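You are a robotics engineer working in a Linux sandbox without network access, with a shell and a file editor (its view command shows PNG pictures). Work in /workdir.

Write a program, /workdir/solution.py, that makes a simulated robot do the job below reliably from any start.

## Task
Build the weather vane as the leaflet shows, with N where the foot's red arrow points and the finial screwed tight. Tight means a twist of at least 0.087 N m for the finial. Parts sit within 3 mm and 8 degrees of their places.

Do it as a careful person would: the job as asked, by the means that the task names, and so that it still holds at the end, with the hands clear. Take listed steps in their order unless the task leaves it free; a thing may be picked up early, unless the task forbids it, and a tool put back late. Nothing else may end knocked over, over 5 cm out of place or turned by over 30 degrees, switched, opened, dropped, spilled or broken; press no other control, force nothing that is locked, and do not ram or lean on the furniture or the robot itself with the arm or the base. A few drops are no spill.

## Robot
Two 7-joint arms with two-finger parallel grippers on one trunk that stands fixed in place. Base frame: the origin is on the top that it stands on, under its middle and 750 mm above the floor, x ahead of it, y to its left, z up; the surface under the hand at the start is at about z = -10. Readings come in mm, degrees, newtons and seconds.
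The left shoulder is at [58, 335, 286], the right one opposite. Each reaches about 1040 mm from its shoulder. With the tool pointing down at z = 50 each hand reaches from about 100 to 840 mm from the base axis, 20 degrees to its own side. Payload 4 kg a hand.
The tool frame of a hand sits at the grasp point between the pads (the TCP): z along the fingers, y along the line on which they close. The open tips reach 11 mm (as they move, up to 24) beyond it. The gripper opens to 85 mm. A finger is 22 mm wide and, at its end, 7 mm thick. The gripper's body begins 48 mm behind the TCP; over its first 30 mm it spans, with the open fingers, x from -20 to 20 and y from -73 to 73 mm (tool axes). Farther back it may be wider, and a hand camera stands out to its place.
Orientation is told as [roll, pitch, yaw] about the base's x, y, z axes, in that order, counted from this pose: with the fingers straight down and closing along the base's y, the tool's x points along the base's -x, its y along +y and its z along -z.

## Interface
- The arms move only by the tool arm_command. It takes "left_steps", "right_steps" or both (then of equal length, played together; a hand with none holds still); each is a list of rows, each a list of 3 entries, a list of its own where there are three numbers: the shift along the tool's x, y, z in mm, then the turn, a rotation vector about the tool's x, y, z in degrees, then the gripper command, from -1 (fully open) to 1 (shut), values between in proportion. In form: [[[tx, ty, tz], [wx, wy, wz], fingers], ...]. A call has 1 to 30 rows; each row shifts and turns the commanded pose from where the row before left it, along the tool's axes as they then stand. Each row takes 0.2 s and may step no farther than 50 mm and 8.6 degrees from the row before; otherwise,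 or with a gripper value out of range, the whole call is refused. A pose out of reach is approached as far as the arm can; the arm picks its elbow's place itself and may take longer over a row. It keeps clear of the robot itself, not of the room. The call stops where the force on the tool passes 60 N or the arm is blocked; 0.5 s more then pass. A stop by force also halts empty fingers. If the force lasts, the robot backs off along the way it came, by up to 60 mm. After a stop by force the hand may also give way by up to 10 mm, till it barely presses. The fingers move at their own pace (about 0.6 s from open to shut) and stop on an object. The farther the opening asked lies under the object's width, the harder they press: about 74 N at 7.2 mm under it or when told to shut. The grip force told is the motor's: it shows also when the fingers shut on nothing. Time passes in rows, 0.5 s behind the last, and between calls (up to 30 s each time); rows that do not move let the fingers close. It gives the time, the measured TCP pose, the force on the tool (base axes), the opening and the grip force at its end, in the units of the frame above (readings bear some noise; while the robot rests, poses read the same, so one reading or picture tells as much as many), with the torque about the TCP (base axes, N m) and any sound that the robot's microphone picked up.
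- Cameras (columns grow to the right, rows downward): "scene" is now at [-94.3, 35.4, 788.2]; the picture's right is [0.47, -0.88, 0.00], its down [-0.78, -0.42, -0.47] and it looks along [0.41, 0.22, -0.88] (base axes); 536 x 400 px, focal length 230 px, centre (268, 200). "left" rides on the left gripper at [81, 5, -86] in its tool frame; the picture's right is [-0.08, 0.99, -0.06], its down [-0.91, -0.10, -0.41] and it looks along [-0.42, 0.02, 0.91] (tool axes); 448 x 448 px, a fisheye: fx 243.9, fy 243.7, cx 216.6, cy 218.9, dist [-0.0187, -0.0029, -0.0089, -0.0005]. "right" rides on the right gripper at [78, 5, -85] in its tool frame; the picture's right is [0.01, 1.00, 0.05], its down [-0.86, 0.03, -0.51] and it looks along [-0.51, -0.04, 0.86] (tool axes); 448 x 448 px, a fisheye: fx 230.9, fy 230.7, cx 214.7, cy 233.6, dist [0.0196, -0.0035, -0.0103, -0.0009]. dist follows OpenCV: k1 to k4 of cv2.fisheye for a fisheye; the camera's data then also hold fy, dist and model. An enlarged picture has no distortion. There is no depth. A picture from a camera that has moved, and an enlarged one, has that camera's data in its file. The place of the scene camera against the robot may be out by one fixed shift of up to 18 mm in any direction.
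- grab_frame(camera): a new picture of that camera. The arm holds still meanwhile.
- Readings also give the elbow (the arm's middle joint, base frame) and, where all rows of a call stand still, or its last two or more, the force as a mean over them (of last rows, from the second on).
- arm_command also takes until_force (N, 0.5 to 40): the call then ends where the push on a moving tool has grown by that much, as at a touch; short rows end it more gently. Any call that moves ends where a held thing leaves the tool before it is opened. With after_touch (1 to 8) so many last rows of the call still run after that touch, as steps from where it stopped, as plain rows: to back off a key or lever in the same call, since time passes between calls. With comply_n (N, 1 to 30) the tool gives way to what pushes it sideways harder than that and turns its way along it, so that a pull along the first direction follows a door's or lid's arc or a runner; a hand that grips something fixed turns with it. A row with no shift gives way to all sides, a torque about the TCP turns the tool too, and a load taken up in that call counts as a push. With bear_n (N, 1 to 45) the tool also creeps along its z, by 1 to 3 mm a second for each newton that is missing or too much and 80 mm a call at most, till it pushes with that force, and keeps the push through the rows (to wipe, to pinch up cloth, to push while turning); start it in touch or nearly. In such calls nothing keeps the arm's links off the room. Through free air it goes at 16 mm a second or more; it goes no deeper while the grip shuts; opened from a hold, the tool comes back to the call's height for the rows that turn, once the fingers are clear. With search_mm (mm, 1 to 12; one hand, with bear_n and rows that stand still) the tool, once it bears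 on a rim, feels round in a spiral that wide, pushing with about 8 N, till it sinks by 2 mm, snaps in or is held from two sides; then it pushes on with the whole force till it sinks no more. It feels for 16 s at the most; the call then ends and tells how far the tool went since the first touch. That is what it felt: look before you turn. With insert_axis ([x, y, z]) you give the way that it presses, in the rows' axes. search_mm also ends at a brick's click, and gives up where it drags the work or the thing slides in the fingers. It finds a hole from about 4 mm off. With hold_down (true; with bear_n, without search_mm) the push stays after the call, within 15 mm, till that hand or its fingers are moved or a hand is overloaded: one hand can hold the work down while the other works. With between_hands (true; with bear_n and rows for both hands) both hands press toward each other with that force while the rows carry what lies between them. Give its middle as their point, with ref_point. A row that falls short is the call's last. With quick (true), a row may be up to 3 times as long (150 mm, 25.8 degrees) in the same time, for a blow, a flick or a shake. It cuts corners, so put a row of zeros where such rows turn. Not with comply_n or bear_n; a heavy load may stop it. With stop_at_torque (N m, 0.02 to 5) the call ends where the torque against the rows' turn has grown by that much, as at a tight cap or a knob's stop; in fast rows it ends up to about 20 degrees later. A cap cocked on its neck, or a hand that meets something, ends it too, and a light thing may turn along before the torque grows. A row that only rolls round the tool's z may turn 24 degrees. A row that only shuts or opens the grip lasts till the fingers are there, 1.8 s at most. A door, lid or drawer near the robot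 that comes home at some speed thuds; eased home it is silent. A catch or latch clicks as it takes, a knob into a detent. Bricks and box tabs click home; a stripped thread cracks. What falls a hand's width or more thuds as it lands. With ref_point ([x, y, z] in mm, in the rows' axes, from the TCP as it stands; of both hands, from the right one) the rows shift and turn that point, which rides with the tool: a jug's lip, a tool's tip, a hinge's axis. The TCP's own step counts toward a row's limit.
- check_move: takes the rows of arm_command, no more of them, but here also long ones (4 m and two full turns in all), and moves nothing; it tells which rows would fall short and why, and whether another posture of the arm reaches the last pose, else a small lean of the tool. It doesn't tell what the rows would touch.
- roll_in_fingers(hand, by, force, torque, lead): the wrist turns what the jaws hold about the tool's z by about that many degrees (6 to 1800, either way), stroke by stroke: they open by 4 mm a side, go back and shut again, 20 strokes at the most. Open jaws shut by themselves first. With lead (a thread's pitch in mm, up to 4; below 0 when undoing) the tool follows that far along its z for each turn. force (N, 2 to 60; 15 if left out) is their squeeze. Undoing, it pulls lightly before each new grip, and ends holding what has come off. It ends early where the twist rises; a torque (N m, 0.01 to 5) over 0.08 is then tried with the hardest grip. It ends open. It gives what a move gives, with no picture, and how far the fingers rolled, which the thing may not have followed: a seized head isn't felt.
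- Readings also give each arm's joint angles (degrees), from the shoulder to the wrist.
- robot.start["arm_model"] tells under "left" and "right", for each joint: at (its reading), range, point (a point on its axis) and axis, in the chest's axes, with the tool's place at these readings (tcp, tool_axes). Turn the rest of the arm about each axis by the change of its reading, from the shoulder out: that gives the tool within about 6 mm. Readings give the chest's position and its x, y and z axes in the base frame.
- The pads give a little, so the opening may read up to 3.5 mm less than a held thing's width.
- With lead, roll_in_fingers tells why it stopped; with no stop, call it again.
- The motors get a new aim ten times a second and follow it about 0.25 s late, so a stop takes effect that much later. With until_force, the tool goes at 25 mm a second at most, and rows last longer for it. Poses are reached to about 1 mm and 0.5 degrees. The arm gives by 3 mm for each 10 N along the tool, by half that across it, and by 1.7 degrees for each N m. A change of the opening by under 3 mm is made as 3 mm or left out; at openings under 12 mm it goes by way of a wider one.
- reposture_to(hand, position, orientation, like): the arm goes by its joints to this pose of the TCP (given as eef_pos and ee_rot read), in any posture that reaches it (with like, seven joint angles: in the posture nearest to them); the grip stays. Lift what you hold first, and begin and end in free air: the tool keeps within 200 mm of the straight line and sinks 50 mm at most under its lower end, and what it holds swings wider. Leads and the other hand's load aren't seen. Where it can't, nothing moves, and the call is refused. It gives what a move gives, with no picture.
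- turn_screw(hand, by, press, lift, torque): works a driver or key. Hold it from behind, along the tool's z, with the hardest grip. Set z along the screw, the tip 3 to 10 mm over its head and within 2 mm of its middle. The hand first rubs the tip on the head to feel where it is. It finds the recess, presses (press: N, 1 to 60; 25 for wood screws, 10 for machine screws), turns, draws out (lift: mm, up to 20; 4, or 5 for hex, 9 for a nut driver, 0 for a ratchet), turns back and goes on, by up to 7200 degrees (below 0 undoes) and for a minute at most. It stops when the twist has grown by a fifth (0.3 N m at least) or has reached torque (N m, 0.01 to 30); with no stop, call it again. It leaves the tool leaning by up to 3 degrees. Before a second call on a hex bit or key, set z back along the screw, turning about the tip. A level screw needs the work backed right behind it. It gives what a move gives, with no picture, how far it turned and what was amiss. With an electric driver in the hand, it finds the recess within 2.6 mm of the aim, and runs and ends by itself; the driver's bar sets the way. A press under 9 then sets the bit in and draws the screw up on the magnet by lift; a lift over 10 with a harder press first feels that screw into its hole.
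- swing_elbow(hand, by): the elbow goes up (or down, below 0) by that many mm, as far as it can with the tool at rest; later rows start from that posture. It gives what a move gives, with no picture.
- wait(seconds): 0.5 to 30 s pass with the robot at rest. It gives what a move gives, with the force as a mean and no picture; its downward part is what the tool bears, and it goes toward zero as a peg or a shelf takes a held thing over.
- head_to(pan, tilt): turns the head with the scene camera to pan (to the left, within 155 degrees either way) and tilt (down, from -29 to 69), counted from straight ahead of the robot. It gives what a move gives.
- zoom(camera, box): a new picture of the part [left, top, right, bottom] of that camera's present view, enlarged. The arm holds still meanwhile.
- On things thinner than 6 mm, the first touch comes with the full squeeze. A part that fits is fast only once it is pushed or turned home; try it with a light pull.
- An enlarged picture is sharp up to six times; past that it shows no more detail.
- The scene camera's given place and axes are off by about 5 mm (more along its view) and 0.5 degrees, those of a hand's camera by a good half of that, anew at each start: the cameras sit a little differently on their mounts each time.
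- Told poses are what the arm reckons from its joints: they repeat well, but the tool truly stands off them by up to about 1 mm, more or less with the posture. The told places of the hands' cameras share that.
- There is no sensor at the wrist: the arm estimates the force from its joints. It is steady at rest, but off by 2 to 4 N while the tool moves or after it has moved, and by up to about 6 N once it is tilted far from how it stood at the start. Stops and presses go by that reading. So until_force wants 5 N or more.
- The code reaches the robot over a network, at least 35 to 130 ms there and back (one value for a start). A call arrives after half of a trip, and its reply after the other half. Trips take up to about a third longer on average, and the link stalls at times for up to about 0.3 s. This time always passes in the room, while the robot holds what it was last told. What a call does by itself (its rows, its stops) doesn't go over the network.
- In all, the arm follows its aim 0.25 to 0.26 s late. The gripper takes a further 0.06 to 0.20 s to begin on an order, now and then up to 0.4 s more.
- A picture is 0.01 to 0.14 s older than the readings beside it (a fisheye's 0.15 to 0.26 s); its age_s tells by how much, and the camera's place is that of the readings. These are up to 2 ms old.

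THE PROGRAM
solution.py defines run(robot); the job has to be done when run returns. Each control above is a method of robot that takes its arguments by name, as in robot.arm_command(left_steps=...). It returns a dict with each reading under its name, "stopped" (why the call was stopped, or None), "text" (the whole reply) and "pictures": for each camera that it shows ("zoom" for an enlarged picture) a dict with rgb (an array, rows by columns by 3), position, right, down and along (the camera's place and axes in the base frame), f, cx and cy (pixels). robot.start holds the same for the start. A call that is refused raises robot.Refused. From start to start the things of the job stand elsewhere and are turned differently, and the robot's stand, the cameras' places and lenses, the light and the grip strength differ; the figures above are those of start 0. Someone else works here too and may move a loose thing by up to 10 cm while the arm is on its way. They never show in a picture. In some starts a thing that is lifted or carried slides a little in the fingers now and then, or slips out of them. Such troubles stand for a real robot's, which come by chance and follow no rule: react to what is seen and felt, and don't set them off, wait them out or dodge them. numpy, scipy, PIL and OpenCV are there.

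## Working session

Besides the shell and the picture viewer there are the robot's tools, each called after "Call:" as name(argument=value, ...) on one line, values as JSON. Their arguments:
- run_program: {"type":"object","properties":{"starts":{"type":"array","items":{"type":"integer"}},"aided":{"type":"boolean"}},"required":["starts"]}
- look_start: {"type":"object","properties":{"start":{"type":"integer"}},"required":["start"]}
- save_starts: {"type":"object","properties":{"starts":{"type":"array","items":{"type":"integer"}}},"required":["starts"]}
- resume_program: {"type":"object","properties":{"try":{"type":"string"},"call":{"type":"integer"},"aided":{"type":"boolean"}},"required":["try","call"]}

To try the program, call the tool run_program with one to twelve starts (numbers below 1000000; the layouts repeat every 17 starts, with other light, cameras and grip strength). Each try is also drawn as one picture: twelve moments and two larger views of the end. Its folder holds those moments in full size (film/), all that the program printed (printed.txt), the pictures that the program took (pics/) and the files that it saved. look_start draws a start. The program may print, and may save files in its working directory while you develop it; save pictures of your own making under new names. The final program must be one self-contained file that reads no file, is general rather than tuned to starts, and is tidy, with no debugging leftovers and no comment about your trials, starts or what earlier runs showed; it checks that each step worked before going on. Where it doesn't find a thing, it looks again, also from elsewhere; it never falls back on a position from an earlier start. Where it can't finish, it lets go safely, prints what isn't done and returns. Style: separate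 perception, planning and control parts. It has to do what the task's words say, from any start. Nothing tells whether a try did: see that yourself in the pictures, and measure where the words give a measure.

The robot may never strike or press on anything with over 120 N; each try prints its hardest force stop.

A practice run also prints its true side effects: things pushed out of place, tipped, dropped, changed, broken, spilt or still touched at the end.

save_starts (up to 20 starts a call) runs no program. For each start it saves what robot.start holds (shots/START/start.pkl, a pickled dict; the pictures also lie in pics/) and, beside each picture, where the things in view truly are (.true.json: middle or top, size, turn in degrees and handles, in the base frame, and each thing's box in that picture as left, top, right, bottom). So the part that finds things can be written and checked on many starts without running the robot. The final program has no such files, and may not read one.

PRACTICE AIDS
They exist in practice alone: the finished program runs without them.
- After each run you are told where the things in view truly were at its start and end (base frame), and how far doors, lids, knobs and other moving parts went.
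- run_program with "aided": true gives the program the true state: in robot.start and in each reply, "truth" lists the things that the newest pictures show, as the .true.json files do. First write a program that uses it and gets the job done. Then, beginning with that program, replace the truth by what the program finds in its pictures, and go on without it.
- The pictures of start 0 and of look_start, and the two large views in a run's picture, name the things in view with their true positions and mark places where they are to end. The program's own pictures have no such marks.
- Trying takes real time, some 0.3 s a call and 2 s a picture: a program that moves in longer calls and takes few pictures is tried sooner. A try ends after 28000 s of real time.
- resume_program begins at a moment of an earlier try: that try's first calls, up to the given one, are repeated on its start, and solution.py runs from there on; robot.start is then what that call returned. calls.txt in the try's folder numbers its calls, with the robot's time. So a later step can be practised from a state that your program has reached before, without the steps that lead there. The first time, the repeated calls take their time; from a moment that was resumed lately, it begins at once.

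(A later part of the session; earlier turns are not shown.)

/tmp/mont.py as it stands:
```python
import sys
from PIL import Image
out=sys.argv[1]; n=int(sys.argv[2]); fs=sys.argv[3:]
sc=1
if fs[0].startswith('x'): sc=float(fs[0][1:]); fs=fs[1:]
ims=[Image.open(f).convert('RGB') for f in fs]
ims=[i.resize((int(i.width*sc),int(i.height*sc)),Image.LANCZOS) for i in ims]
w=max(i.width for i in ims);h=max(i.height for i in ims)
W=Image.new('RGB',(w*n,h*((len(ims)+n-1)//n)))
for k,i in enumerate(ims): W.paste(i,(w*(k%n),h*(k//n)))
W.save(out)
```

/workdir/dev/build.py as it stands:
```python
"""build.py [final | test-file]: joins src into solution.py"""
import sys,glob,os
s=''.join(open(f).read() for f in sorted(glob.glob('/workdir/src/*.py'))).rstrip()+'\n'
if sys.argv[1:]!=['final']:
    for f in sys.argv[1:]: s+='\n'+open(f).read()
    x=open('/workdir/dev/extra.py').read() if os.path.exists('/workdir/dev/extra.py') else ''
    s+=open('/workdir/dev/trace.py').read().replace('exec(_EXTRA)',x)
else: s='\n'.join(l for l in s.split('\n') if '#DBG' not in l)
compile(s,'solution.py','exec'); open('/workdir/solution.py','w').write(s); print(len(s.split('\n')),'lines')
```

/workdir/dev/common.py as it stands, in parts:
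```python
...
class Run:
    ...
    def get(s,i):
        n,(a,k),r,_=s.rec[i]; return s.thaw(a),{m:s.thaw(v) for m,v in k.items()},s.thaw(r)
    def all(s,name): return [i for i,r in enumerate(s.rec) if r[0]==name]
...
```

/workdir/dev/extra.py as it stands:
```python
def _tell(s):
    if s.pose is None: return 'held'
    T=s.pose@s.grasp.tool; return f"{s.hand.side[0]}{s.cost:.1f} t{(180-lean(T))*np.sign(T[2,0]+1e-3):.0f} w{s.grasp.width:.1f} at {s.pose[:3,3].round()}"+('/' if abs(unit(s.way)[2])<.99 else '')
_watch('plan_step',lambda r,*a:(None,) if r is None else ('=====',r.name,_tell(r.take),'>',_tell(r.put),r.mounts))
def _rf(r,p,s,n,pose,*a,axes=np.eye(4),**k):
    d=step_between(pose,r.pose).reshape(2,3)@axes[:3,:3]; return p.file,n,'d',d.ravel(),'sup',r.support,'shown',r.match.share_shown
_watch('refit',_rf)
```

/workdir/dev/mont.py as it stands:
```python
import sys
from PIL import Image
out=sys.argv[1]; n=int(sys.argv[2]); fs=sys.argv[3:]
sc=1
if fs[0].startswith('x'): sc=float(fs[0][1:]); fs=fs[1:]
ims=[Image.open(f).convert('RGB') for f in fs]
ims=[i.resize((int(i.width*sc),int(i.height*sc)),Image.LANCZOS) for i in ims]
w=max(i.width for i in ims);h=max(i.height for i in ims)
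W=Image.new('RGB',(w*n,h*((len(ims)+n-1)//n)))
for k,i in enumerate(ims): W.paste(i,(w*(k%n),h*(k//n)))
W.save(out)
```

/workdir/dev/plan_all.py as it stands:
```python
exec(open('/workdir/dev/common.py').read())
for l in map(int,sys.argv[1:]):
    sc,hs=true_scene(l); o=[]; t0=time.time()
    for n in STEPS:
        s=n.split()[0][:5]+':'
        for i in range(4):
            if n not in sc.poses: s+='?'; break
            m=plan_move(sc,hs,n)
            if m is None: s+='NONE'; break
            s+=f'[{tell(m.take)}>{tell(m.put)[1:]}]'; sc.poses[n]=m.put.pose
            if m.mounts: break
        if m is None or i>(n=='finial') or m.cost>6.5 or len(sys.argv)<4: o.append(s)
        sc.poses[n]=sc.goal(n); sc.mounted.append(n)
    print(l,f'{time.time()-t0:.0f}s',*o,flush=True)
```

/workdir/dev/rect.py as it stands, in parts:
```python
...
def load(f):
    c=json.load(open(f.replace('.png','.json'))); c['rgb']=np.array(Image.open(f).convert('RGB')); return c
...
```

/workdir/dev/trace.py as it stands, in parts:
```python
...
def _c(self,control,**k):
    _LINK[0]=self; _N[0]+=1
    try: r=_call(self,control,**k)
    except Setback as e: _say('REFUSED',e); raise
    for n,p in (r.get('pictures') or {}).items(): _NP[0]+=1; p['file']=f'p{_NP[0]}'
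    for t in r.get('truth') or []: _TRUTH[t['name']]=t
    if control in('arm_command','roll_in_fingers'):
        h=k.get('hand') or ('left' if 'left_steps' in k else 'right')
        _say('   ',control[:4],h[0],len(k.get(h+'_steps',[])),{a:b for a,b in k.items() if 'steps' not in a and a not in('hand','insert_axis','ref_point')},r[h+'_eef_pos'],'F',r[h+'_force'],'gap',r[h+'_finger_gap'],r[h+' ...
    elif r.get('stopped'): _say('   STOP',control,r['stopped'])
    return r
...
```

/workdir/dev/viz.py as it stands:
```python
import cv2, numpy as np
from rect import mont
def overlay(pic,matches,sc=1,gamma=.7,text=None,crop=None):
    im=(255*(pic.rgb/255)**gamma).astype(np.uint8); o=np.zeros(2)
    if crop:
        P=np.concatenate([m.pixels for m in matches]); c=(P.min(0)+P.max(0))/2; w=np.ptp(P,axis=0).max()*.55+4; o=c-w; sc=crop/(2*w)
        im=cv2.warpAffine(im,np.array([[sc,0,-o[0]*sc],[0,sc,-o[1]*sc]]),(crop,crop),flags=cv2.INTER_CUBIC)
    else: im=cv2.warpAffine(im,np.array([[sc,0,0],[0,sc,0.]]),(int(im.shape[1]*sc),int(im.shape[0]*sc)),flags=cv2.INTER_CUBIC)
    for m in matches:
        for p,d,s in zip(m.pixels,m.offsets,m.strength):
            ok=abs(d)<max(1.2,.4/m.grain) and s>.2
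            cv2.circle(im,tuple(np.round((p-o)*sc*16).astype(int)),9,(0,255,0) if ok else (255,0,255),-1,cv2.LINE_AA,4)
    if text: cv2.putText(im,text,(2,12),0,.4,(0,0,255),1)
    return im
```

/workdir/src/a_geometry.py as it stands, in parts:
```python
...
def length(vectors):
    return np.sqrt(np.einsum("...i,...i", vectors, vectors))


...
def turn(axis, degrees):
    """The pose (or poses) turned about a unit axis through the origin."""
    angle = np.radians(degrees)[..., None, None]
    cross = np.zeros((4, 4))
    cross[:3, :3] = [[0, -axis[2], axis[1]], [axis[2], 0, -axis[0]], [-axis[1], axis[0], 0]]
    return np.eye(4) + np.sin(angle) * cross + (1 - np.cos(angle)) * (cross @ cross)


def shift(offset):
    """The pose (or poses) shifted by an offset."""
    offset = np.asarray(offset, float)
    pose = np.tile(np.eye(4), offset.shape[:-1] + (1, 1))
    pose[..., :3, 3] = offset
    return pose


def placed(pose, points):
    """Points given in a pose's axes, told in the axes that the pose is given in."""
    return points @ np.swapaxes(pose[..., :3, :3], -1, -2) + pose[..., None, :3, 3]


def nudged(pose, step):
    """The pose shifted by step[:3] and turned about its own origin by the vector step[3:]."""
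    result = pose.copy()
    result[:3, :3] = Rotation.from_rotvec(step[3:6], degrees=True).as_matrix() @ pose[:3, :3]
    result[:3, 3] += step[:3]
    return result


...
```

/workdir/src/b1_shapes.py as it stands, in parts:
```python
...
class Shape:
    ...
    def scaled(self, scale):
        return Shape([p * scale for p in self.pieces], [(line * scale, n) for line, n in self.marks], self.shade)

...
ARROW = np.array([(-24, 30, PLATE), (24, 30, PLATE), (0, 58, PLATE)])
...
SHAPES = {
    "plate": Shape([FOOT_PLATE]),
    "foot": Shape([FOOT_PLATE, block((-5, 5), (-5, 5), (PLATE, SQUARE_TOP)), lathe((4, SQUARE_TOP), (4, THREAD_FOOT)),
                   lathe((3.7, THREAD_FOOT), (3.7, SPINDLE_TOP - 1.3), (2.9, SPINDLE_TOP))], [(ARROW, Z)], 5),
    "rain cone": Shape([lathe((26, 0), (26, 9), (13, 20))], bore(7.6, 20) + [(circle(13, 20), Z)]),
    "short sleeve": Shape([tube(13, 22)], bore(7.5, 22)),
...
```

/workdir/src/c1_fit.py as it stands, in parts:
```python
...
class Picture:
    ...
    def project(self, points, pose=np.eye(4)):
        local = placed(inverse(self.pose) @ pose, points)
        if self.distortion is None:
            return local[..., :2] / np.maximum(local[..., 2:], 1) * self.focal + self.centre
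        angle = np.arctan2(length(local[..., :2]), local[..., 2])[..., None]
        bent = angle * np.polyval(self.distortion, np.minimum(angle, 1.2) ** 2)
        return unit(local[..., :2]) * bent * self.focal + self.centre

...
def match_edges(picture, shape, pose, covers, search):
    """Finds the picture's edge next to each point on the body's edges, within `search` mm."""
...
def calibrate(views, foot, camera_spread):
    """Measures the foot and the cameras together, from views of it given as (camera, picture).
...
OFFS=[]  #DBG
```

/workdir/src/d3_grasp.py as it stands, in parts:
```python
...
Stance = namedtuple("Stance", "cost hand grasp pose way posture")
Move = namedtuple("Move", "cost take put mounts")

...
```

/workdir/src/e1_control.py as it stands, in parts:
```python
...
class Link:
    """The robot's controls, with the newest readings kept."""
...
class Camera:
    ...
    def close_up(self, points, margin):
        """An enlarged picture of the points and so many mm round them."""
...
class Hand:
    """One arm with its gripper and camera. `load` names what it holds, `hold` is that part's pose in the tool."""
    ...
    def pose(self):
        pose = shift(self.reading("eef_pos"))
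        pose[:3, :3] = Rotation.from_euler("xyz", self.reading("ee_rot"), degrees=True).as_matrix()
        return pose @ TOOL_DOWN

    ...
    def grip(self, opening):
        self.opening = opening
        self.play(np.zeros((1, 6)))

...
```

Call:
run_program(starts=[4])

```text
start 4: the program ran to its end; ended at 196 s after 138 calls; force stops 0; side effects: none; picture: runs/014_start4/film.png
truly, at the start (base frame, mm): rain cone middle [140.0, -184.0, 5.0], turned -114.0 degrees; short sleeve middle [222.0, -36.0, 6.0], turned 76.0 degrees; compass cross middle [520.0, 261.0, 8.0], turned 132.0 degrees; copper ball middle [242.0, 379.0, 10.0], turned -131.0 degrees; long sleeve middle [471.0, -106.0, 16.0], turned 4.0 degrees; bearing ring middle [41.0, 234.0, 0.0], turned -5.0 degrees; fish vane middle [420.0, -352.0, 19.0], turned 135.0 degrees; north letter middle [341.0, -471.0, 24.0], turned -3.0 degrees; east letter middle [380.0, -524.0, 24.0], turned -49.0 degrees; south letter middle [241.0, -258.0, 24.0], turned 115.0 degrees; west letter middle [280.0, -382.0, 24.0], turned 94.0 degrees; finial middle [304.0, -563.0, 6.0], turned 101.0 degrees; leaflet middle [638.0, -243.0, 122.0], turned -92.0 degrees
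truly, at the end (base frame, mm): rain cone middle [140.0, -184.0, 5.0], turned -114.0 degrees; short sleeve middle [222.0, -36.0, 6.0], turned 76.0 degrees; compass cross middle [520.0, 261.0, 8.0], turned 132.0 degrees; copper ball middle [242.0, 379.0, 10.0], turned -131.0 degrees; long sleeve middle [471.0, -106.0, 16.0], turned 4.0 degrees; bearing ring middle [41.0, 234.0, 0.0], turned -5.0 degrees; fish vane middle [420.0, -352.0, 19.0], turned 135.0 degrees; north letter middle [341.0, -471.0, 24.0], turned -3.0 degrees; east letter middle [380.0, -524.0, 24.0], turned -49.0 degrees; south letter middle [241.0, -258.0, 24.0], turned 115.0 degrees; west letter middle [280.0, -382.0, 24.0], turned 94.0 degrees; finial middle [304.0, -563.0, 6.0], turned 101.0 degrees; leaflet middle [638.0, -243.0, 122.0], turned -92.0 degrees
CRASH n_move(scene, hands, part, aside=part != name)
  File "solution.py", line 1126, in plan_move
    moves = [cheapest(takes, stances(*goal, **held), 0)]
             ~~~~~~~~^^^^^^^^^^^^^^^^^^^^^^^^^^^^^^^^^^
  File "solution.py", line 1117, in cheapest
    return Move(take.cost + put.cost + onward, name, take, put, onward == 0)
TypeError: Move.__new__() takes 5 positional arguments but 6 were given

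setbacks 0 [138 t187 r172] CRASH Tr
```

```bash
cd /workdir && sed -i 's/"cost take put mounts"/"cost name take put mounts"/' src/d3_grasp.py; python3 dev/build.py; python3 dev/plan_all.py 0 4 12; grep -E 'calib|leafl' runs/014_start4/log.txt; grep identify runs/014_start4/log.txt | cut -d' ' -f4-| cut -c9-| head -50; tail -3 runs/014_start4/calls.txt
```

```text
1679 lines
0 35s finia:[l3.4 t28/>0.6 t28][l3.0 t64*>3.2 t-45*][l0.4 t0>0.5 t0]
4 22s
12 26s
[7 t17 r13] locate_leaflet#0 1.5s [ 668.4 -237.5 -5. ] -91.51 413.12
[67 t132 r84] calibrate#20 1.0s [ 326.5 -153.2 -4.6] -84.14 1.0560 {'left': [0.52, -0.33, 7.0, -0.11, 0.33, 0.15], 'right': [-2.04, 0.89, 0.54, -0.19, -0.01, -0.04]} [0.94, 0.91, 0.94, 0.94, 0.94, 0.85, 0.92, 0.83, 0.83, 0.94, 0.94, 0.95, 0.93, 0.92, 0.95, 0.97, 0.94, 0.97] offs [0.2 0. 0.2 0.1 0.2 0.1 0.1 0.2 0.1 0.3 0.2 0.1 0.1 0.1 0.2 0.1 0.1 0.2]
[67 t132 r86] locate_leaflet#21 1.1s [ 645.6 -240.8 -4.6] -91.72 407.15
#23 0.3s p24 [521.8 263.9 -4.6] compass cross [518.8 261.6 -4.6] yaw 41.64 lean 0.00 sup 0.91 shown 1.00
#25 0.2s p25 [ 139.3 -186.1 -4.6] rain cone [ 141.4 -182.2 -4.6] yaw 0.00 lean 0.00 sup 0.91 shown 1.00
#27 0.3s p26 [ 226.3 -274.6 -4.6] S [ 242.5 -256.2 -4.6] yaw 115.50 lean 0.00 sup 0.91 shown 0.92
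#29 0.2s p27 [236.8 385.4 -4.6] copper ball [241.5 379.4 -4.6] yaw 0.00 lean 0.00 sup 0.90 shown 1.00
#31 0.6s p28 [ 361.3 -303.1 -4.6] long sleeve [ 351.9 -268.4 4.8] yaw -21.43 lean 90.00 sup 0.47 shown 0.72
#33 0.2s p29 [218.8 -37.6 -4.6] short sleeve [222.5 -34.3 -4.6] yaw 0.00 lean 0.00 sup 0.89 shown 1.00
#35 0.2s p30 [ 37.3 236.9 -4.6] bearing ring [ 40.4 234.8 -4.6] yaw 0.00 lean 0.00 sup 0.85 shown 1.00
#37 0.6s p31 [ -0.2 -240.1 -4.6] long sleeve [ -2.9 -207.9 4.8] yaw -83.31 lean 89.95 sup 0.32 shown 0.86
#39 0.6s p32 [ 478.3 -117.1 -4.6] None
#41 0.6s p33 [-18.2 -85.6 -4.6] rain cone [ -9.9 -56.7 22.7] yaw -69.59 lean 89.79 sup 0.54 shown 0.81
#43 0.6s p34 [74.8 49.4 -4.6] None
#45 0.6s p35 [-58.7 115.4 -4.6] short sleeve [-66.4 101.8 9. ] yaw 95.01 lean 89.93 sup 0.59 shown 1.00
#47 0.6s p36 [ 47.8 -21.1 -4.6] rain cone [ 39.9 -16.5 22.7] yaw 131.50 lean 90.03 sup 0.50 shown 0.79
#49 0.7s p37 [563.8 275.9 -4.6] long sleeve [574.4 307.2 4.8] yaw -32.52 lean 90.00 sup 0.62 shown 0.84
#51 0.6s p38 [-78.2 289.4 -4.6] long sleeve [-85.5 301. 4.8] yaw -83.50 lean 89.94 sup 0.50 shown 1.00
#53 0.6s p39 [ 259.3 -247.6 -4.6] finial [ 248.4 -253.6 -4.6] yaw 0.00 lean 0.00 sup 0.64 shown 0.61
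#55 0.3s p41 [ 427.3 -348.2 -4.6] fish vane [ 420.1 -351.5 -4.6] yaw 134.90 lean 0.00 sup 0.91 shown 1.00
#57 0.2s p42 [ 283.3 -373.7 -4.6] W [ 281.5 -381.8 -4.6] yaw 94.61 lean 0.00 sup 0.93 shown 1.00
#59 0.2s p43 [ 341.8 -469.7 -4.6] N [ 342.5 -470.9 -4.6] yaw -3.06 lean 0.00 sup 0.97 shown 1.00
#61 0.2s p44 [ 302.8 -568.7 -4.6] finial [ 292.1 -578.5 13.9] yaw -130.61 lean 108.85 sup 0.93 shown 1.00
#63 0.6s p45 [ 383.8 -523.7 -4.6] S [ 381.3 -523.8 -4.6] yaw -48.45 lean 0.00 sup 0.69 shown 1.00
#65 0.7s p46 [ 8.8 -403.7 -4.6] long sleeve [ 52.6 -385.9 -4.6] yaw 0.00 lean 0.00 sup 0.44 shown 1.00
#67 0.6s p47 [ 64.3 -876.2 -4.6] long sleeve [ 53.7 -861.4 4.9] yaw -173.33 lean 90.07 sup 0.40 shown 1.00
#69 0.7s p48 [ 136.3 -360.2 -4.6] long sleeve [ 110.8 -384.9 4.8] yaw -90.05 lean 90.02 sup 0.44 shown 0.91
#71 0.2s p49 [ 256.3 -261.2 -4.6] S [ 242.5 -258.9 -4.6] yaw 115.29 lean 0.00 sup 0.88 shown 1.00
#73 0.6s p50 [ 392.8 -510.2 -4.6] N [ 381.7 -523.8 -4.6] yaw -49.09 lean 0.00 sup 0.76 shown 1.00
#75 0.2s p51 [ 299.8 -379.7 -4.6] W [ 281.4 -381.8 -4.6] yaw 94.56 lean 0.00 sup 0.93 shown 1.00
#77 0.2s p52 [ 349.3 -454.7 -4.6] N [ 342.7 -470.8 -4.6] yaw -2.92 lean 0.00 sup 0.96 shown 1.00
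#79 0.3s p53 [ 259.2 -400.9 -4.6] W [ 282. -380.1 -4.6] yaw 94.12 lean 0.00 sup 0.96 shown 1.00
#80 0.3s p54 [ 324.7 -494.4 -4.6] N [ 342.8 -469.3 -4.6] yaw -3.25 lean 0.00 sup 0.96 shown 1.00
#81 0.3s p55 [ 367.5 -550. -4.6] E [ 381.6 -521.8 -4.6] yaw -48.88 lean 0.00 sup 0.91 shown 1.00
#83 1.0s p57 [ 472.7 -383.7 -4.6] bearing ring [ 473.8 -394.3 10.1] yaw 56.02 lean 90.01 sup 0.71 shown 0.67
#85 0.7s p58 [ 387.2 -299.7 -4.6] bearing ring [ 377.4 -298.1 10.1] yaw -124.76 lean 89.96 sup 0.68 shown 0.70
#87 0.6s p59 [ 277.7 -857.7 -4.6] W [ 326.9 -865.4 54.5] yaw 42.46 lean 180.00 sup 0.52 shown 0.93
#89 0.6s p60 [ 274.7 -605.7 -4.6] long sleeve [ 277.2 -617.4 4.8] yaw -161.23 lean 90.01 sup 0.39 shown 0.58
#91 0.6s p61 [ 255.2 -278.7 -4.6] N [ 257.2 -267. -4.6] yaw -59.71 lean 0.00 sup 0.57 shown 0.82
#93 0.8s p62 [ 330.8 -894.6 -4.6] long sleeve [ 363.2 -865.2 4.8] yaw -148.36 lean 89.99 sup 0.31 shown 1.00
#95 0.3s p64 [ 420.1 -334.3 -4.6] fish vane [ 419.6 -349.9 -4.6] yaw 135.07 lean 0.00 sup 0.85 shown 0.79
#97 1.0s p65 [ 9.1 -38.8 -4.6] rain cone [ 21.6 -38.4 22.7] yaw -74.02 lean 89.96 sup 0.58 shown 1.00
#99 0.9s p66 [ 402.1 -455.8 -4.6] None
#101 0.2s p67 [ 477.1 -100.3 -4.6] long sleeve [ 470.9 -104.8 -4.6] yaw 0.00 lean 0.00 sup 0.90 shown 1.00
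#103 0.7s p68 [ 261.1 -260.8 -4.6] copper ball [ 251.9 -271. 14.3] yaw 122.28 lean 89.91 sup 0.66 shown 0.74
#105 0.6s p69 [ -13.4 -229.3 -4.6] long sleeve [ 1.3 -259.4 4.9] yaw -82.65 lean 90.13 sup 0.43 shown 0.60
#107 0.6s p70 [ 411.1 -635.8 -4.6] None
#109 0.6s p71 [117.1 330.2 -4.6] short sleeve [108.2 303.5 9. ] yaw 93.14 lean 90.01 sup 0.52 shown 1.00
#111 0.6s p72 [ -1.4 -434.8 -4.6] long sleeve [ -7.1 -455.3 4.9] yaw -82.99 lean 90.13 sup 0.54 shown 0.75
#113 0.2s p73 [ 298.6 -377.8 -4.6] W [ 280.9 -380.4 -4.6] yaw 94.29 lean 0.00 sup 0.89 shown 1.00
#115 0.6s p74 [ 12.1 -578.8 -4.6] long sleeve [ 3.5 -564.7 4.8] yaw -83.69 lean 89.95 sup 0.53 shown 0.69
#117 0.7s p75 [469.6 199.7 -4.6] long sleeve [441.6 185.6 4.8] yaw 41.30 lean 89.91 sup 0.64 shown 0.88
#119 0.2s p76 [ 396.1 -575.8 -4.6] E [ 380.7 -522. -4.6] yaw -48.54 lean 0.00 sup 0.92 shown 1.00
136 195.3 s zoom
137 196.1 s zoom
138 196.5 s zoom
```

```bash
cd /workdir && cat > dev/cal2.py <<'E'
exec(open('dev/common.py').read())
from scipy.optimize import least_squares
for d,k in [(a.split(':')[0],float(a.split(':')[1])) for a in sys.argv[1:]]:
    r=Run('runs/'+d); (views,foot,sp),_,res=r.get(r.all('calibrate')[-1])
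    foot,scale,corr,sup=calibrate(views,foot,sp); M=[]
    for (side,p),o in zip(views,OFFS[0]):
        p.pose=shift(o)@p.told@corr[side]; p.eye=p.pose[:3,3]; m=match_edges(p,SHAPES['foot'].scaled(scale),foot,(),1.)
        P=m.points/scale; rad=length(P[:,:2]); kind=np.where(P[:,2]>192.5,4,np.where(P[:,2]>184,5,np.where(P[:,2]>73.5,3,np.where(rad<8,2,np.where(m.outline,0,1)))))
        ctr=np.where((kind==1)[:,None],ARROW.mean(0),P*[0,0,1])-5*(kind==4)[:,None]*Z
        out=np.sign(((m.pixels-p.project(ctr*scale,foot))*m.normals).sum(1))
        M.append((side,p,m,P,kind,m.pixels+m.offsets[:,None]*m.normals,out))
    names='x y z yaw k'.split()+['']*12+'f plate arrow sq rod tip thr top arrowz arrowy'.split()
    def res(v,sp):
        o=[v/sp]; F=shift(v[:3])@foot@turn(Z,v[3]); s=scale*(1+v[4]/100)
        for i,(side,p,m,P,kind,px,out) in enumerate(M):
            p.pose=nudged(p.told,v[27+6*i:])@corr[side]@nudged(np.eye(4),v[5+6*(side=='right'):])
            Q=P+np.outer(kind==4,Z)*v[24]+np.outer(kind==1,[0,v[26],v[25]])
            q=(p.project(Q*s,F)-p.centre)*(1+v[17]/100)+p.centre
            e=((px-q)*m.normals).sum(1)*m.grain-out*v[18+kind]
            o.append(np.sqrt(m.strength)*e/.25/np.sqrt(1+(e/.3)**2))
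        return np.concatenate(o)
    for label,free in(('edges','plate arrow sq rod tip thr'),('+top','plate arrow sq rod tip thr top arrowz arrowy'),('+f','plate arrow sq rod tip thr top arrowz arrowy f')):
        sp=np.array([30]*17+[3 if n in free.split() else 1e-4 for n in names[17:]]+[.3,.3,.3,.03,.03,.03]*len(M))
        s=least_squares(res,np.zeros(len(sp)),args=(sp,),x_scale='jac',max_nfev=12); v=s.x; sd=np.sqrt(np.diag(np.linalg.inv(s.jac.T@s.jac)))
        print(d,label,round(s.cost),'z %.1f±%.1f'%(foot[2,3]+v[2],sd[2]),'k %.4f±%.4f (%.3f)'%(scale*(1+v[4]/100),sd[4]/100,k),'cz',np.array([corr['left'][2,3]+v[7],corr['right'][2,3]+v[13]]),' '.join(f'{n} {x:.2f}' for n,x in zip(names[17:],v[17:]) if n in free.split()),'sdf %.2f'%sd[17],v[27:].reshape(-1,6).std(0))
E
python3 dev/cal2.py 014_start4:1.064 012_start4:1.064 012_start8:1.060
```

```text
014_start4 edges 707 z -4.6±0.2 k 1.0562±0.0009 (1.064) cz [7.1  0.93] plate -0.03 arrow 0.14 sq 0.07 rod 0.01 tip 0.25 thr 0.03 sdf 0.00 [0.17 0.17 0.36 0.03 0.03 0.01]
014_start4 +top 693 z -4.6±0.2 k 1.0560±0.0009 (1.064) cz [6.95 0.81] plate -0.06 arrow 0.19 sq 0.07 rod 0.02 tip 0.27 thr 0.04 top -0.08 arrowz -0.46 arrowy 0.18 sdf 0.00 [0.14 0.23 0.39 0.03 0.03 0.01]
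014_start4 +f 680 z -4.8±0.2 k 1.0569±0.0009 (1.064) cz [7.81 1.57] f -0.40 plate 0.03 arrow 0.19 sq 0.07 rod 0.01 tip 0.35 thr 0.08 top -0.12 arrowz -0.31 arrowy 0.20 sdf 0.06 [0.14 0.26 0.39 0.03 0.03 0.01]
012_start4 edges 652 z -3.4±0.3 k 1.0367±0.0023 (1.064) cz [13.46  6.61] plate 0.02 arrow 0.15 sq 0.07 rod -0.01 tip -0.16 thr 0.24 sdf 0.00 [0.18 0.21 0.34 0.03 0.04 0.02]
012_start4 +top 623 z -3.0±0.3 k 1.0308±0.0026 (1.064) cz [14.74  8.08] plate 0.11 arrow 0.20 sq 0.07 rod -0.00 tip 0.51 thr 0.23 top -1.48 arrowz -0.13 arrowy 0.19 sdf 0.00 [0.18 0.23 0.34 0.03 0.04 0.02]
012_start4 +f 615 z -4.3±0.4 k 1.0489±0.0042 (1.064) cz [13.73  6.78] f -1.53 plate 0.22 arrow 0.21 sq 0.08 rod -0.00 tip 0.44 thr 0.22 top -1.49 arrowz -0.08 arrowy 0.29 sdf 0.28 [0.18 0.23 0.34 0.03 0.04 0.01]
012_start8 edges 577 z -7.7±0.3 k 1.0379±0.0024 (1.060) cz [ 2.45 11.28] plate -0.05 arrow 0.12 sq 0.05 rod -0.04 tip -0.18 thr 0.01 sdf 0.00 [0.14 0.19 0.21 0.03 0.02 0.01]
012_start8 +top 576 z -7.7±0.3 k 1.0384±0.0027 (1.060) cz [ 2.08 10.99] plate -0.04 arrow 0.13 sq 0.05 rod -0.04 tip -0.33 thr 0.02 top 0.24 arrowz -0.07 arrowy 0.03 sdf 0.00 [0.14 0.18 0.2  0.03 0.02 0.01]
012_start8 +f 571 z -8.7±0.4 k 1.0529±0.0042 (1.060) cz [1.25 9.83] f -1.09 plate 0.01 arrow 0.14 sq 0.05 rod -0.05 tip -0.44 thr 0.00 top 0.07 arrowz -0.07 arrowy 0.07 sdf 0.27 [0.17 0.15 0.23 0.03 0.02 0.01]
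```

Call:
run_program(starts=[4])

```text
start 4: the program ran to its end; ended at 368 s after 259 calls; force stops 0; side effects: none; picture: runs/015_start4/film.png
truly, at the start (base frame, mm): rain cone middle [140.0, -184.0, 5.0], turned -114.0 degrees; short sleeve middle [222.0, -36.0, 6.0], turned 76.0 degrees; compass cross middle [520.0, 261.0, 8.0], turned 132.0 degrees; copper ball middle [242.0, 379.0, 10.0], turned -131.0 degrees; long sleeve middle [471.0, -106.0, 16.0], turned 4.0 degrees; bearing ring middle [41.0, 234.0, 0.0], turned -5.0 degrees; fish vane middle [420.0, -352.0, 19.0], turned 135.0 degrees; north letter middle [341.0, -471.0, 24.0], turned -3.0 degrees; east letter middle [380.0, -524.0, 24.0], turned -49.0 degrees; south letter middle [241.0, -258.0, 24.0], turned 115.0 degrees; west letter middle [280.0, -382.0, 24.0], turned 94.0 degrees; finial middle [304.0, -563.0, 6.0], turned 101.0 degrees; leaflet middle [638.0, -243.0, 122.0], turned -92.0 degrees
truly, at the end (base frame, mm): rain cone middle [137.0, -187.0, 5.0], turned -112.0 degrees; short sleeve middle [222.0, -36.0, 6.0], turned 76.0 degrees; compass cross middle [520.0, 261.0, 8.0], turned 132.0 degrees; copper ball middle [242.0, 379.0, 10.0], turned -131.0 degrees; long sleeve middle [471.0, -106.0, 16.0], turned 4.0 degrees; bearing ring middle [41.0, 234.0, 0.0], turned -5.0 degrees; fish vane middle [420.0, -352.0, 19.0], turned 135.0 degrees; north letter middle [341.0, -471.0, 24.0], turned -3.0 degrees; east letter middle [380.0, -524.0, 24.0], turned -49.0 degrees; south letter middle [241.0, -258.0, 24.0], turned 115.0 degrees; west letter middle [280.0, -382.0, 24.0], turned 94.0 degrees; finial middle [304.0, -563.0, 6.0], turned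 101.0 degrees
Not done: the rain cone could not be mounted
setbacks 13 [257 t359 r314] SETBACK
```

```bash
cd /workdir && cat > dev/lg <<'E'
#!/bin/bash
# lg RUN_START [from-regex] : compact log
f=$(ls -d /workdir/runs/*$1 | tail -1)/log.txt
sed -n "/${2:-=====}/,\$p" $f | sed -E 's/ t[0-9]+ r[0-9]+\]/]/; s/ [0-9.]+s / /; s/the force on the tool changed by as much as was asked/TOUCH/; s/\{.until_force.: ([0-9]+)\}/u\1/; s/\{\} //; s/arm_ //; s/, / /g; s/shown/sh/' | cut -c1-${W:-210}
E
chmod +x dev/lg; dev/lg start4 | head -70
```

```text
[135] plan_step#122 ===== rain cone l1.7 t54 w55.0 at [ 140. -182. -5.] > l1.8 t54 w55.0 at [ 326. -153. 4.] True
[136]  l 1 [249.6 328.2 827.1] F [0.4 -0.5 1.3] gap 71.20 0.00  left joints allow a turn about the tool's z of: [200.0 -200.0]
[140]  l 1 [144.9 -174.4 98.3] F [1.0 -0.8 4.1] gap 71.20 0.10  left joints allow a turn about the tool's z of: [190.0 -340.0]
[141] refit#123 p77 rain cone d [-0.1 -1.3 0. 0. 0. 0. ] sup 0.95 sh 1.00
[142]  l 11 u10 [145.4 -176.4 45.6] F [-0.1 0.4 3.2] gap 71.20 0.10  left joints allow a turn about the tool's z of: [190.0 -350.0]
[143] refit#124 p78 rain cone d [-0.1 0.1 0. 0. 0. 0. ] sup 0.97 sh 1.00
[144]  l 6 u10 [145.3 -175.6 17.6] F [-0.5 -1.0 4.5] gap 71.20 0.00  left joints allow a turn about the tool's z of: [210.0 -350.0]
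[145]  l 1 [145.2 -175.0 18.1] F [0.2 -0.3 5.7] gap 49.20 18.40  left joints allow a turn about the tool's z of: [210.0 -350.0]
[146]  l 1 [145.1 -176.0 17.9] F [0.6 1.4 4.2] gap 71.50 0.00  left joints allow a turn about the tool's z of: [210.0 -350.0]
[146] SETBACK the jaws have missed the rain cone
[147]  l 7 [145.4 -175.3 97.8] F [-0.8 0.3 -0.6] gap 71.50 0.10  left joints allow a turn about the tool's z of: [190.0 -340.0]
[147] plan_step#125 ===== rain cone l1.0 t54 w55.0 at [ 140. -184. -5.] > l1.3 t54 w55.0 at [ 326. -153. 4.] True
[148]  l 1 [145.3 -175.3 97.1] F [-0.8 0.3 -0.7] gap 71.50 0.00  left joints allow a turn about the tool's z of: [190.0 -340.0]
[150]  l 1 [145.2 -175.6 98.1] F [1.2 -0.1 0.6] gap 71.50 0.10  left joints allow a turn about the tool's z of: [190.0 -340.0]
[151] refit#126 p79 rain cone d [ 0.4 -1.2 0. 0. 0. 0. ] sup 0.94 sh 1.00
[152]  l 11 u10 [146.1 -176.4 46.6] F [0.5 0.4 3.0] gap 71.50 0.10  left joints allow a turn about the tool's z of: [190.0 -350.0]
[153] refit#127 p80 rain cone d [-0.1 0.6 0. 0. 0. 0. ] sup 0.96 sh 1.00
[154]  l 6 u10 [145.7 -176.3 18.2] F [0.5 1.8 3.6] gap 71.50 0.00  left joints allow a turn about the tool's z of: [210.0 -350.0]
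[155]  l 1 [145.0 -175.8 18.6] F [0.3 1.6 3.7] gap 50.00 14.70  left joints allow a turn about the tool's z of: [210.0 -350.0]
[156]  l 1 [145.0 -175.8 18.6] F [0.7 1.2 3.7] gap 71.20 0.00  left joints allow a turn about the tool's z of: [210.0 -350.0]
[156] SETBACK the jaws have missed the rain cone
[157]  l 7 [145.4 -175.3 98.5] F [0.0 0.0 0.6] gap 71.20 0.00  left joints allow a turn about the tool's z of: [190.0 -340.0]
[157] plan_step#128 ===== rain cone l1.0 t54 w55.0 at [ 141. -184. -5.] > l1.3 t54 w55.0 at [ 326. -153. 4.] True
[158]  l 1 [145.6 -175.5 97.9] F [-0.1 0.0 0.5] gap 71.20 0.00  left joints allow a turn about the tool's z of: [190.0 -340.0]
[160]  l 1 [145.0 -176.4 97.9] F [-0.2 0.7 0.3] gap 71.20 0.00  left joints allow a turn about the tool's z of: [190.0 -340.0]
[161] refit#129 p81 rain cone d [-0.9 -0.7 0. 0. 0. 0. ] sup 0.96 sh 1.00
[162]  l 11 u10 [144.3 -177.5 45.8] F [1.2 -0.1 2.1] gap 71.20 0.10  left joints allow a turn about the tool's z of: [190.0 -350.0]
[163] refit#130 p82 rain cone d [-0.3 0.1 0. 0. 0. 0. ] sup 0.95 sh 1.00
[164]  l 6 u10 [145.1 -177.2 18.0] F [-1.1 -1.3 2.4] gap 71.20 0.00  left joints allow a turn about the tool's z of: [210.0 -350.0]
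[165]  l 1 [145.0 -176.8 18.2] F [-1.5 -2.0 2.6] gap 50.50 15.30  left joints allow a turn about the tool's z of: [210.0 -350.0]
[166]  l 1 [145.1 -176.7 18.1] F [-1.2 -1.4 2.4] gap 71.50 0.10  left joints allow a turn about the tool's z of: [210.0 -350.0]
[166] SETBACK the jaws have missed the rain cone
[167]  l 7 [145.2 -176.4 97.4] F [0.6 0.0 2.7] gap 71.50 0.00  left joints allow a turn about the tool's z of: [190.0 -340.0]
[167] plan_step#131 ===== rain cone l1.0 t54 w55.0 at [ 139. -185. -5.] > l1.3 t54 w55.0 at [ 326. -153. 4.] True
[168]  l 1 [145.2 -176.7 97.3] F [0.3 0.4 2.6] gap 71.50 0.00  left joints allow a turn about the tool's z of: [190.0 -340.0]
[170]  l 1 [144.1 -176.9 98.2] F [-1.1 0.6 2.3] gap 71.50 0.10  left joints allow a turn about the tool's z of: [190.0 -340.0]
[171] refit#132 p83 rain cone d [ 0.2 -0.8 0. 0. 0. 0. ] sup 0.95 sh 1.00
[172]  l 11 u10 [144.9 -177.6 46.4] F [0.3 0.3 3.2] gap 71.50 0.20  left joints allow a turn about the tool's z of: [190.0 -350.0]
[173] refit#133 p84 rain cone d [-0.2 0.3 0. 0. 0. 0. ] sup 0.96 sh 1.00
[174]  l 6 u10 [145.0 -177.3 17.7] F [-1.9 -0.7 4.3] gap 71.50 0.10  left joints allow a turn about the tool's z of: [210.0 -350.0]
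[175]  l 1 [144.7 -176.8 19.1] F [0.1 3.2 5.2] gap 50.00 15.00  left joints allow a turn about the tool's z of: [210.0 -350.0]
[176]  l 1 [144.8 -176.8 18.0] F [-0.2 -0.7 3.2] gap 71.50 0.10  left joints allow a turn about the tool's z of: [210.0 -350.0]
[176] SETBACK the jaws have missed the rain cone
[177]  l 7 [145.3 -177.2 98.4] F [-1.6 -0.2 0.5] gap 71.50 0.10  left joints allow a turn about the tool's z of: [190.0 -340.0]
[177] plan_step#134 ===== rain cone l1.0 t54 w55.0 at [ 139. -185. -5.] > l1.3 t54 w55.0 at [ 326. -153. 4.] True
[178]  l 1 [145.2 -177.3 98.0] F [-1.6 -0.2 0.5] gap 71.50 0.10  left joints allow a turn about the tool's z of: [190.0 -340.0]
[180]  l 1 [144.3 -177.4 98.0] F [-1.5 -1.4 1.6] gap 71.50 0.10  left joints allow a turn about the tool's z of: [190.0 -340.0]
[181] refit#135 p85 rain cone d [-0.2 -0.6 0. 0. 0. 0. ] sup 0.95 sh 1.00
[182]  l 11 u10 [143.4 -177.6 46.3] F [0.2 0.6 3.5] gap 71.50 0.10  left joints allow a turn about the tool's z of: [190.0 -350.0]
[183] refit#136 p86 rain cone d [-0.1 0.3 0. 0. 0. 0. ] sup 0.94 sh 1.00
[184]  l 6 u10 [144.3 -177.2 17.8] F [-0.8 -1.0 4.2] gap 71.50 0.10  left joints allow a turn about the tool's z of: [210.0 -350.0]
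[185]  l 1 [144.6 -176.8 19.1] F [0.8 0.8 6.1] gap 49.50 17.00  left joints allow a turn about the tool's z of: [210.0 -350.0]
[186]  l 1 [143.8 -177.2 18.6] F [1.0 0.2 2.7] gap 70.80 0.10  left joints allow a turn about the tool's z of: [210.0 -350.0]
[186] SETBACK the jaws have missed the rain cone
[187]  l 7 [144.2 -177.0 98.4] F [0.2 -0.9 1.8] gap 70.80 0.00  left joints allow a turn about the tool's z of: [190.0 -340.0]
[187] plan_step#137 ===== rain cone l1.0 t54 w55.0 at [ 139. -186. -5.] > l1.3 t54 w55.0 at [ 326. -153. 4.] True
[188]  l 1 [143.9 -177.2 98.2] F [0.2 -0.9 1.7] gap 70.80 0.00  left joints allow a turn about the tool's z of: [190.0 -340.0]
[190]  l 1 [143.9 -177.2 98.2] F [0.2 -0.9 1.7] gap 70.80 0.00  left joints allow a turn about the tool's z of: [190.0 -340.0]
[191] refit#138 p87 rain cone d [ 0.1 -0.3 0. 0. 0. 0. ] sup 0.93 sh 1.00
[192]  l 11 u10 [144.1 -178.1 46.4] F [0.8 0.2 5.0] gap 70.80 0.10  left joints allow a turn about the tool's z of: [190.0 -350.0]
[193] refit#139 p88 rain cone d [-0.3 0.1 0. 0. 0. 0. ] sup 0.97 sh 1.00
[194]  l 6 u10 [143.6 -177.8 17.9] F [-0.9 0.0 2.0] gap 70.80 0.10  left joints allow a turn about the tool's z of: [210.0 -350.0]
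[195]  l 1 [143.6 -177.7 18.4] F [1.0 -1.1 2.9] gap 50.00 15.60  left joints allow a turn about the tool's z of: [210.0 -350.0]
[196]  l 1 [143.6 -177.7 18.3] F [0.9 -1.2 2.7] gap 71.20 0.00  left joints allow a turn about the tool's z of: [210.0 -350.0]
[196] SETBACK the jaws have missed the rain cone
[197]  l 7 [143.2 -177.8 98.1] F [-0.9 -0.9 -0.5] gap 71.20 0.10  left joints allow a turn about the tool's z of: [190.0 -340.0]
[197] plan_step#140 ===== rain cone l1.0 t54 w55.0 at [ 139. -186. -5.] > l1.3 t54 w55.0 at [ 326. -153. 4.] True
[198]  l 1 [143.3 -177.9 97.6] F [-0.9 -0.7 -0.4] gap 71.20 0.00  left joints allow a turn about the tool's z of: [190.0 -340.0]
[200]  l 1 [143.4 -177.9 98.5] F [0.0 0.8 0.7] gap 71.20 0.10  left joints allow a turn about the tool's z of: [190.0 -340.0]
[201] refit#141 p89 rain cone d [-0.4 -0.2 0. 0. 0. 0. ] sup 0.95 sh 1.00
```

```bash
cd /workdir && python3 - <<'E'
import sys; sys.path.insert(0,'dev'); from ed import *
sub('dev/trace.py',"('time','left_','right_','chest','head')","('time','left','right','chest','head')")
E
cat > dev/t_x.py <<'E'
def run(robot):
    robot.start['arm_model']=_pk.load(open('/workdir/shots/4/start.pkl','rb'))['arm_model'] if 'arm_model' not in robot.start else robot.start['arm_model']
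    link=Link(robot); h=Hand(link,'left')
    c=lambda: h.camera.close_up(placed(h.pose,np.array([[0,0,12.]])),42)
    c()
    for g in(44,40,30,0):
        h.grip(g); c()
E
python3 dev/build.py dev/t_x.py; sed -n 143,147p runs/015_start4/calls.txt
```

```text
1687 lines
143 212.7 s zoom
144 214.5 s arm_command
145 215.6 s arm_command
146 216.6 s arm_command
147 218.5 s arm_command
```

Call:
resume_program(try="015_start4", call=145)

```text
start 4: the program ran to its end; ended at 220 s after 10 calls; force stops 0; side effects: wv cone is still touched; picture: runs/016_start4/film.png
truly, at the start (base frame, mm): rain cone middle [140.0, -184.0, 5.0], turned -114.0 degrees; short sleeve middle [222.0, -36.0, 6.0], turned 76.0 degrees; compass cross middle [520.0, 261.0, 8.0], turned 132.0 degrees; copper ball middle [242.0, 379.0, 10.0], turned -131.0 degrees; long sleeve middle [471.0, -106.0, 16.0], turned 4.0 degrees; bearing ring middle [41.0, 234.0, 0.0], turned -5.0 degrees; fish vane middle [420.0, -352.0, 19.0], turned 135.0 degrees; north letter middle [341.0, -471.0, 24.0], turned -3.0 degrees; east letter middle [380.0, -524.0, 24.0], turned -49.0 degrees; south letter middle [241.0, -258.0, 24.0], turned 115.0 degrees; west letter middle [280.0, -382.0, 24.0], turned 94.0 degrees; finial middle [304.0, -563.0, 6.0], turned 101.0 degrees; leaflet middle [638.0, -243.0, 122.0], turned -92.0 degrees
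truly, at the end (base frame, mm): rain cone middle [140.0, -185.0, 5.0], turned -113.0 degrees; short sleeve middle [222.0, -36.0, 6.0], turned 76.0 degrees; compass cross middle [520.0, 261.0, 8.0], turned 132.0 degrees; copper ball middle [242.0, 379.0, 10.0], turned -131.0 degrees; long sleeve middle [471.0, -106.0, 16.0], turned 4.0 degrees; bearing ring middle [41.0, 234.0, 0.0], turned -5.0 degrees; fish vane middle [420.0, -352.0, 19.0], turned 135.0 degrees; north letter middle [341.0, -471.0, 24.0], turned -3.0 degrees; east letter middle [380.0, -524.0, 24.0], turned -49.0 degrees; south letter middle [241.0, -258.0, 24.0], turned 115.0 degrees; west letter middle [280.0, -382.0, 24.0], turned 94.0 degrees; finial middle [304.0, -563.0, 6.0], turned 101.0 degrees
setbacks 0 [9 t220 r118]  arm_ l 1
```

```bash
cd /workdir && dev/lg start4 .; ls runs/016_start4/pics | tail -8; python3 dev/mont.py /tmp/m.png 4 $(ls runs/016_start4/pics/*zoom.png | tail -5 | head -4)
```

```text
[3]  l 1 [145.8 -175.7 17.9] F [0.8 0.7 4.5] gap 48.50 23.20  
[5]  l 1 [145.9 -175.5 18.0] F [0.7 0.5 7.6] gap 46.50 32.20  
[7]  l 1 [146.0 -175.3 18.1] F [0.6 0.8 5.9] gap 45.20 40.50  
[9]  l 1 [146.0 -175.3 18.1] F [0.8 1.2 5.9] gap 45.20 40.00  
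175_zoom.json
175_zoom.png
177_zoom.json
177_zoom.png
180_zoom.json
180_zoom.png
182_zoom.json
182_zoom.png
```

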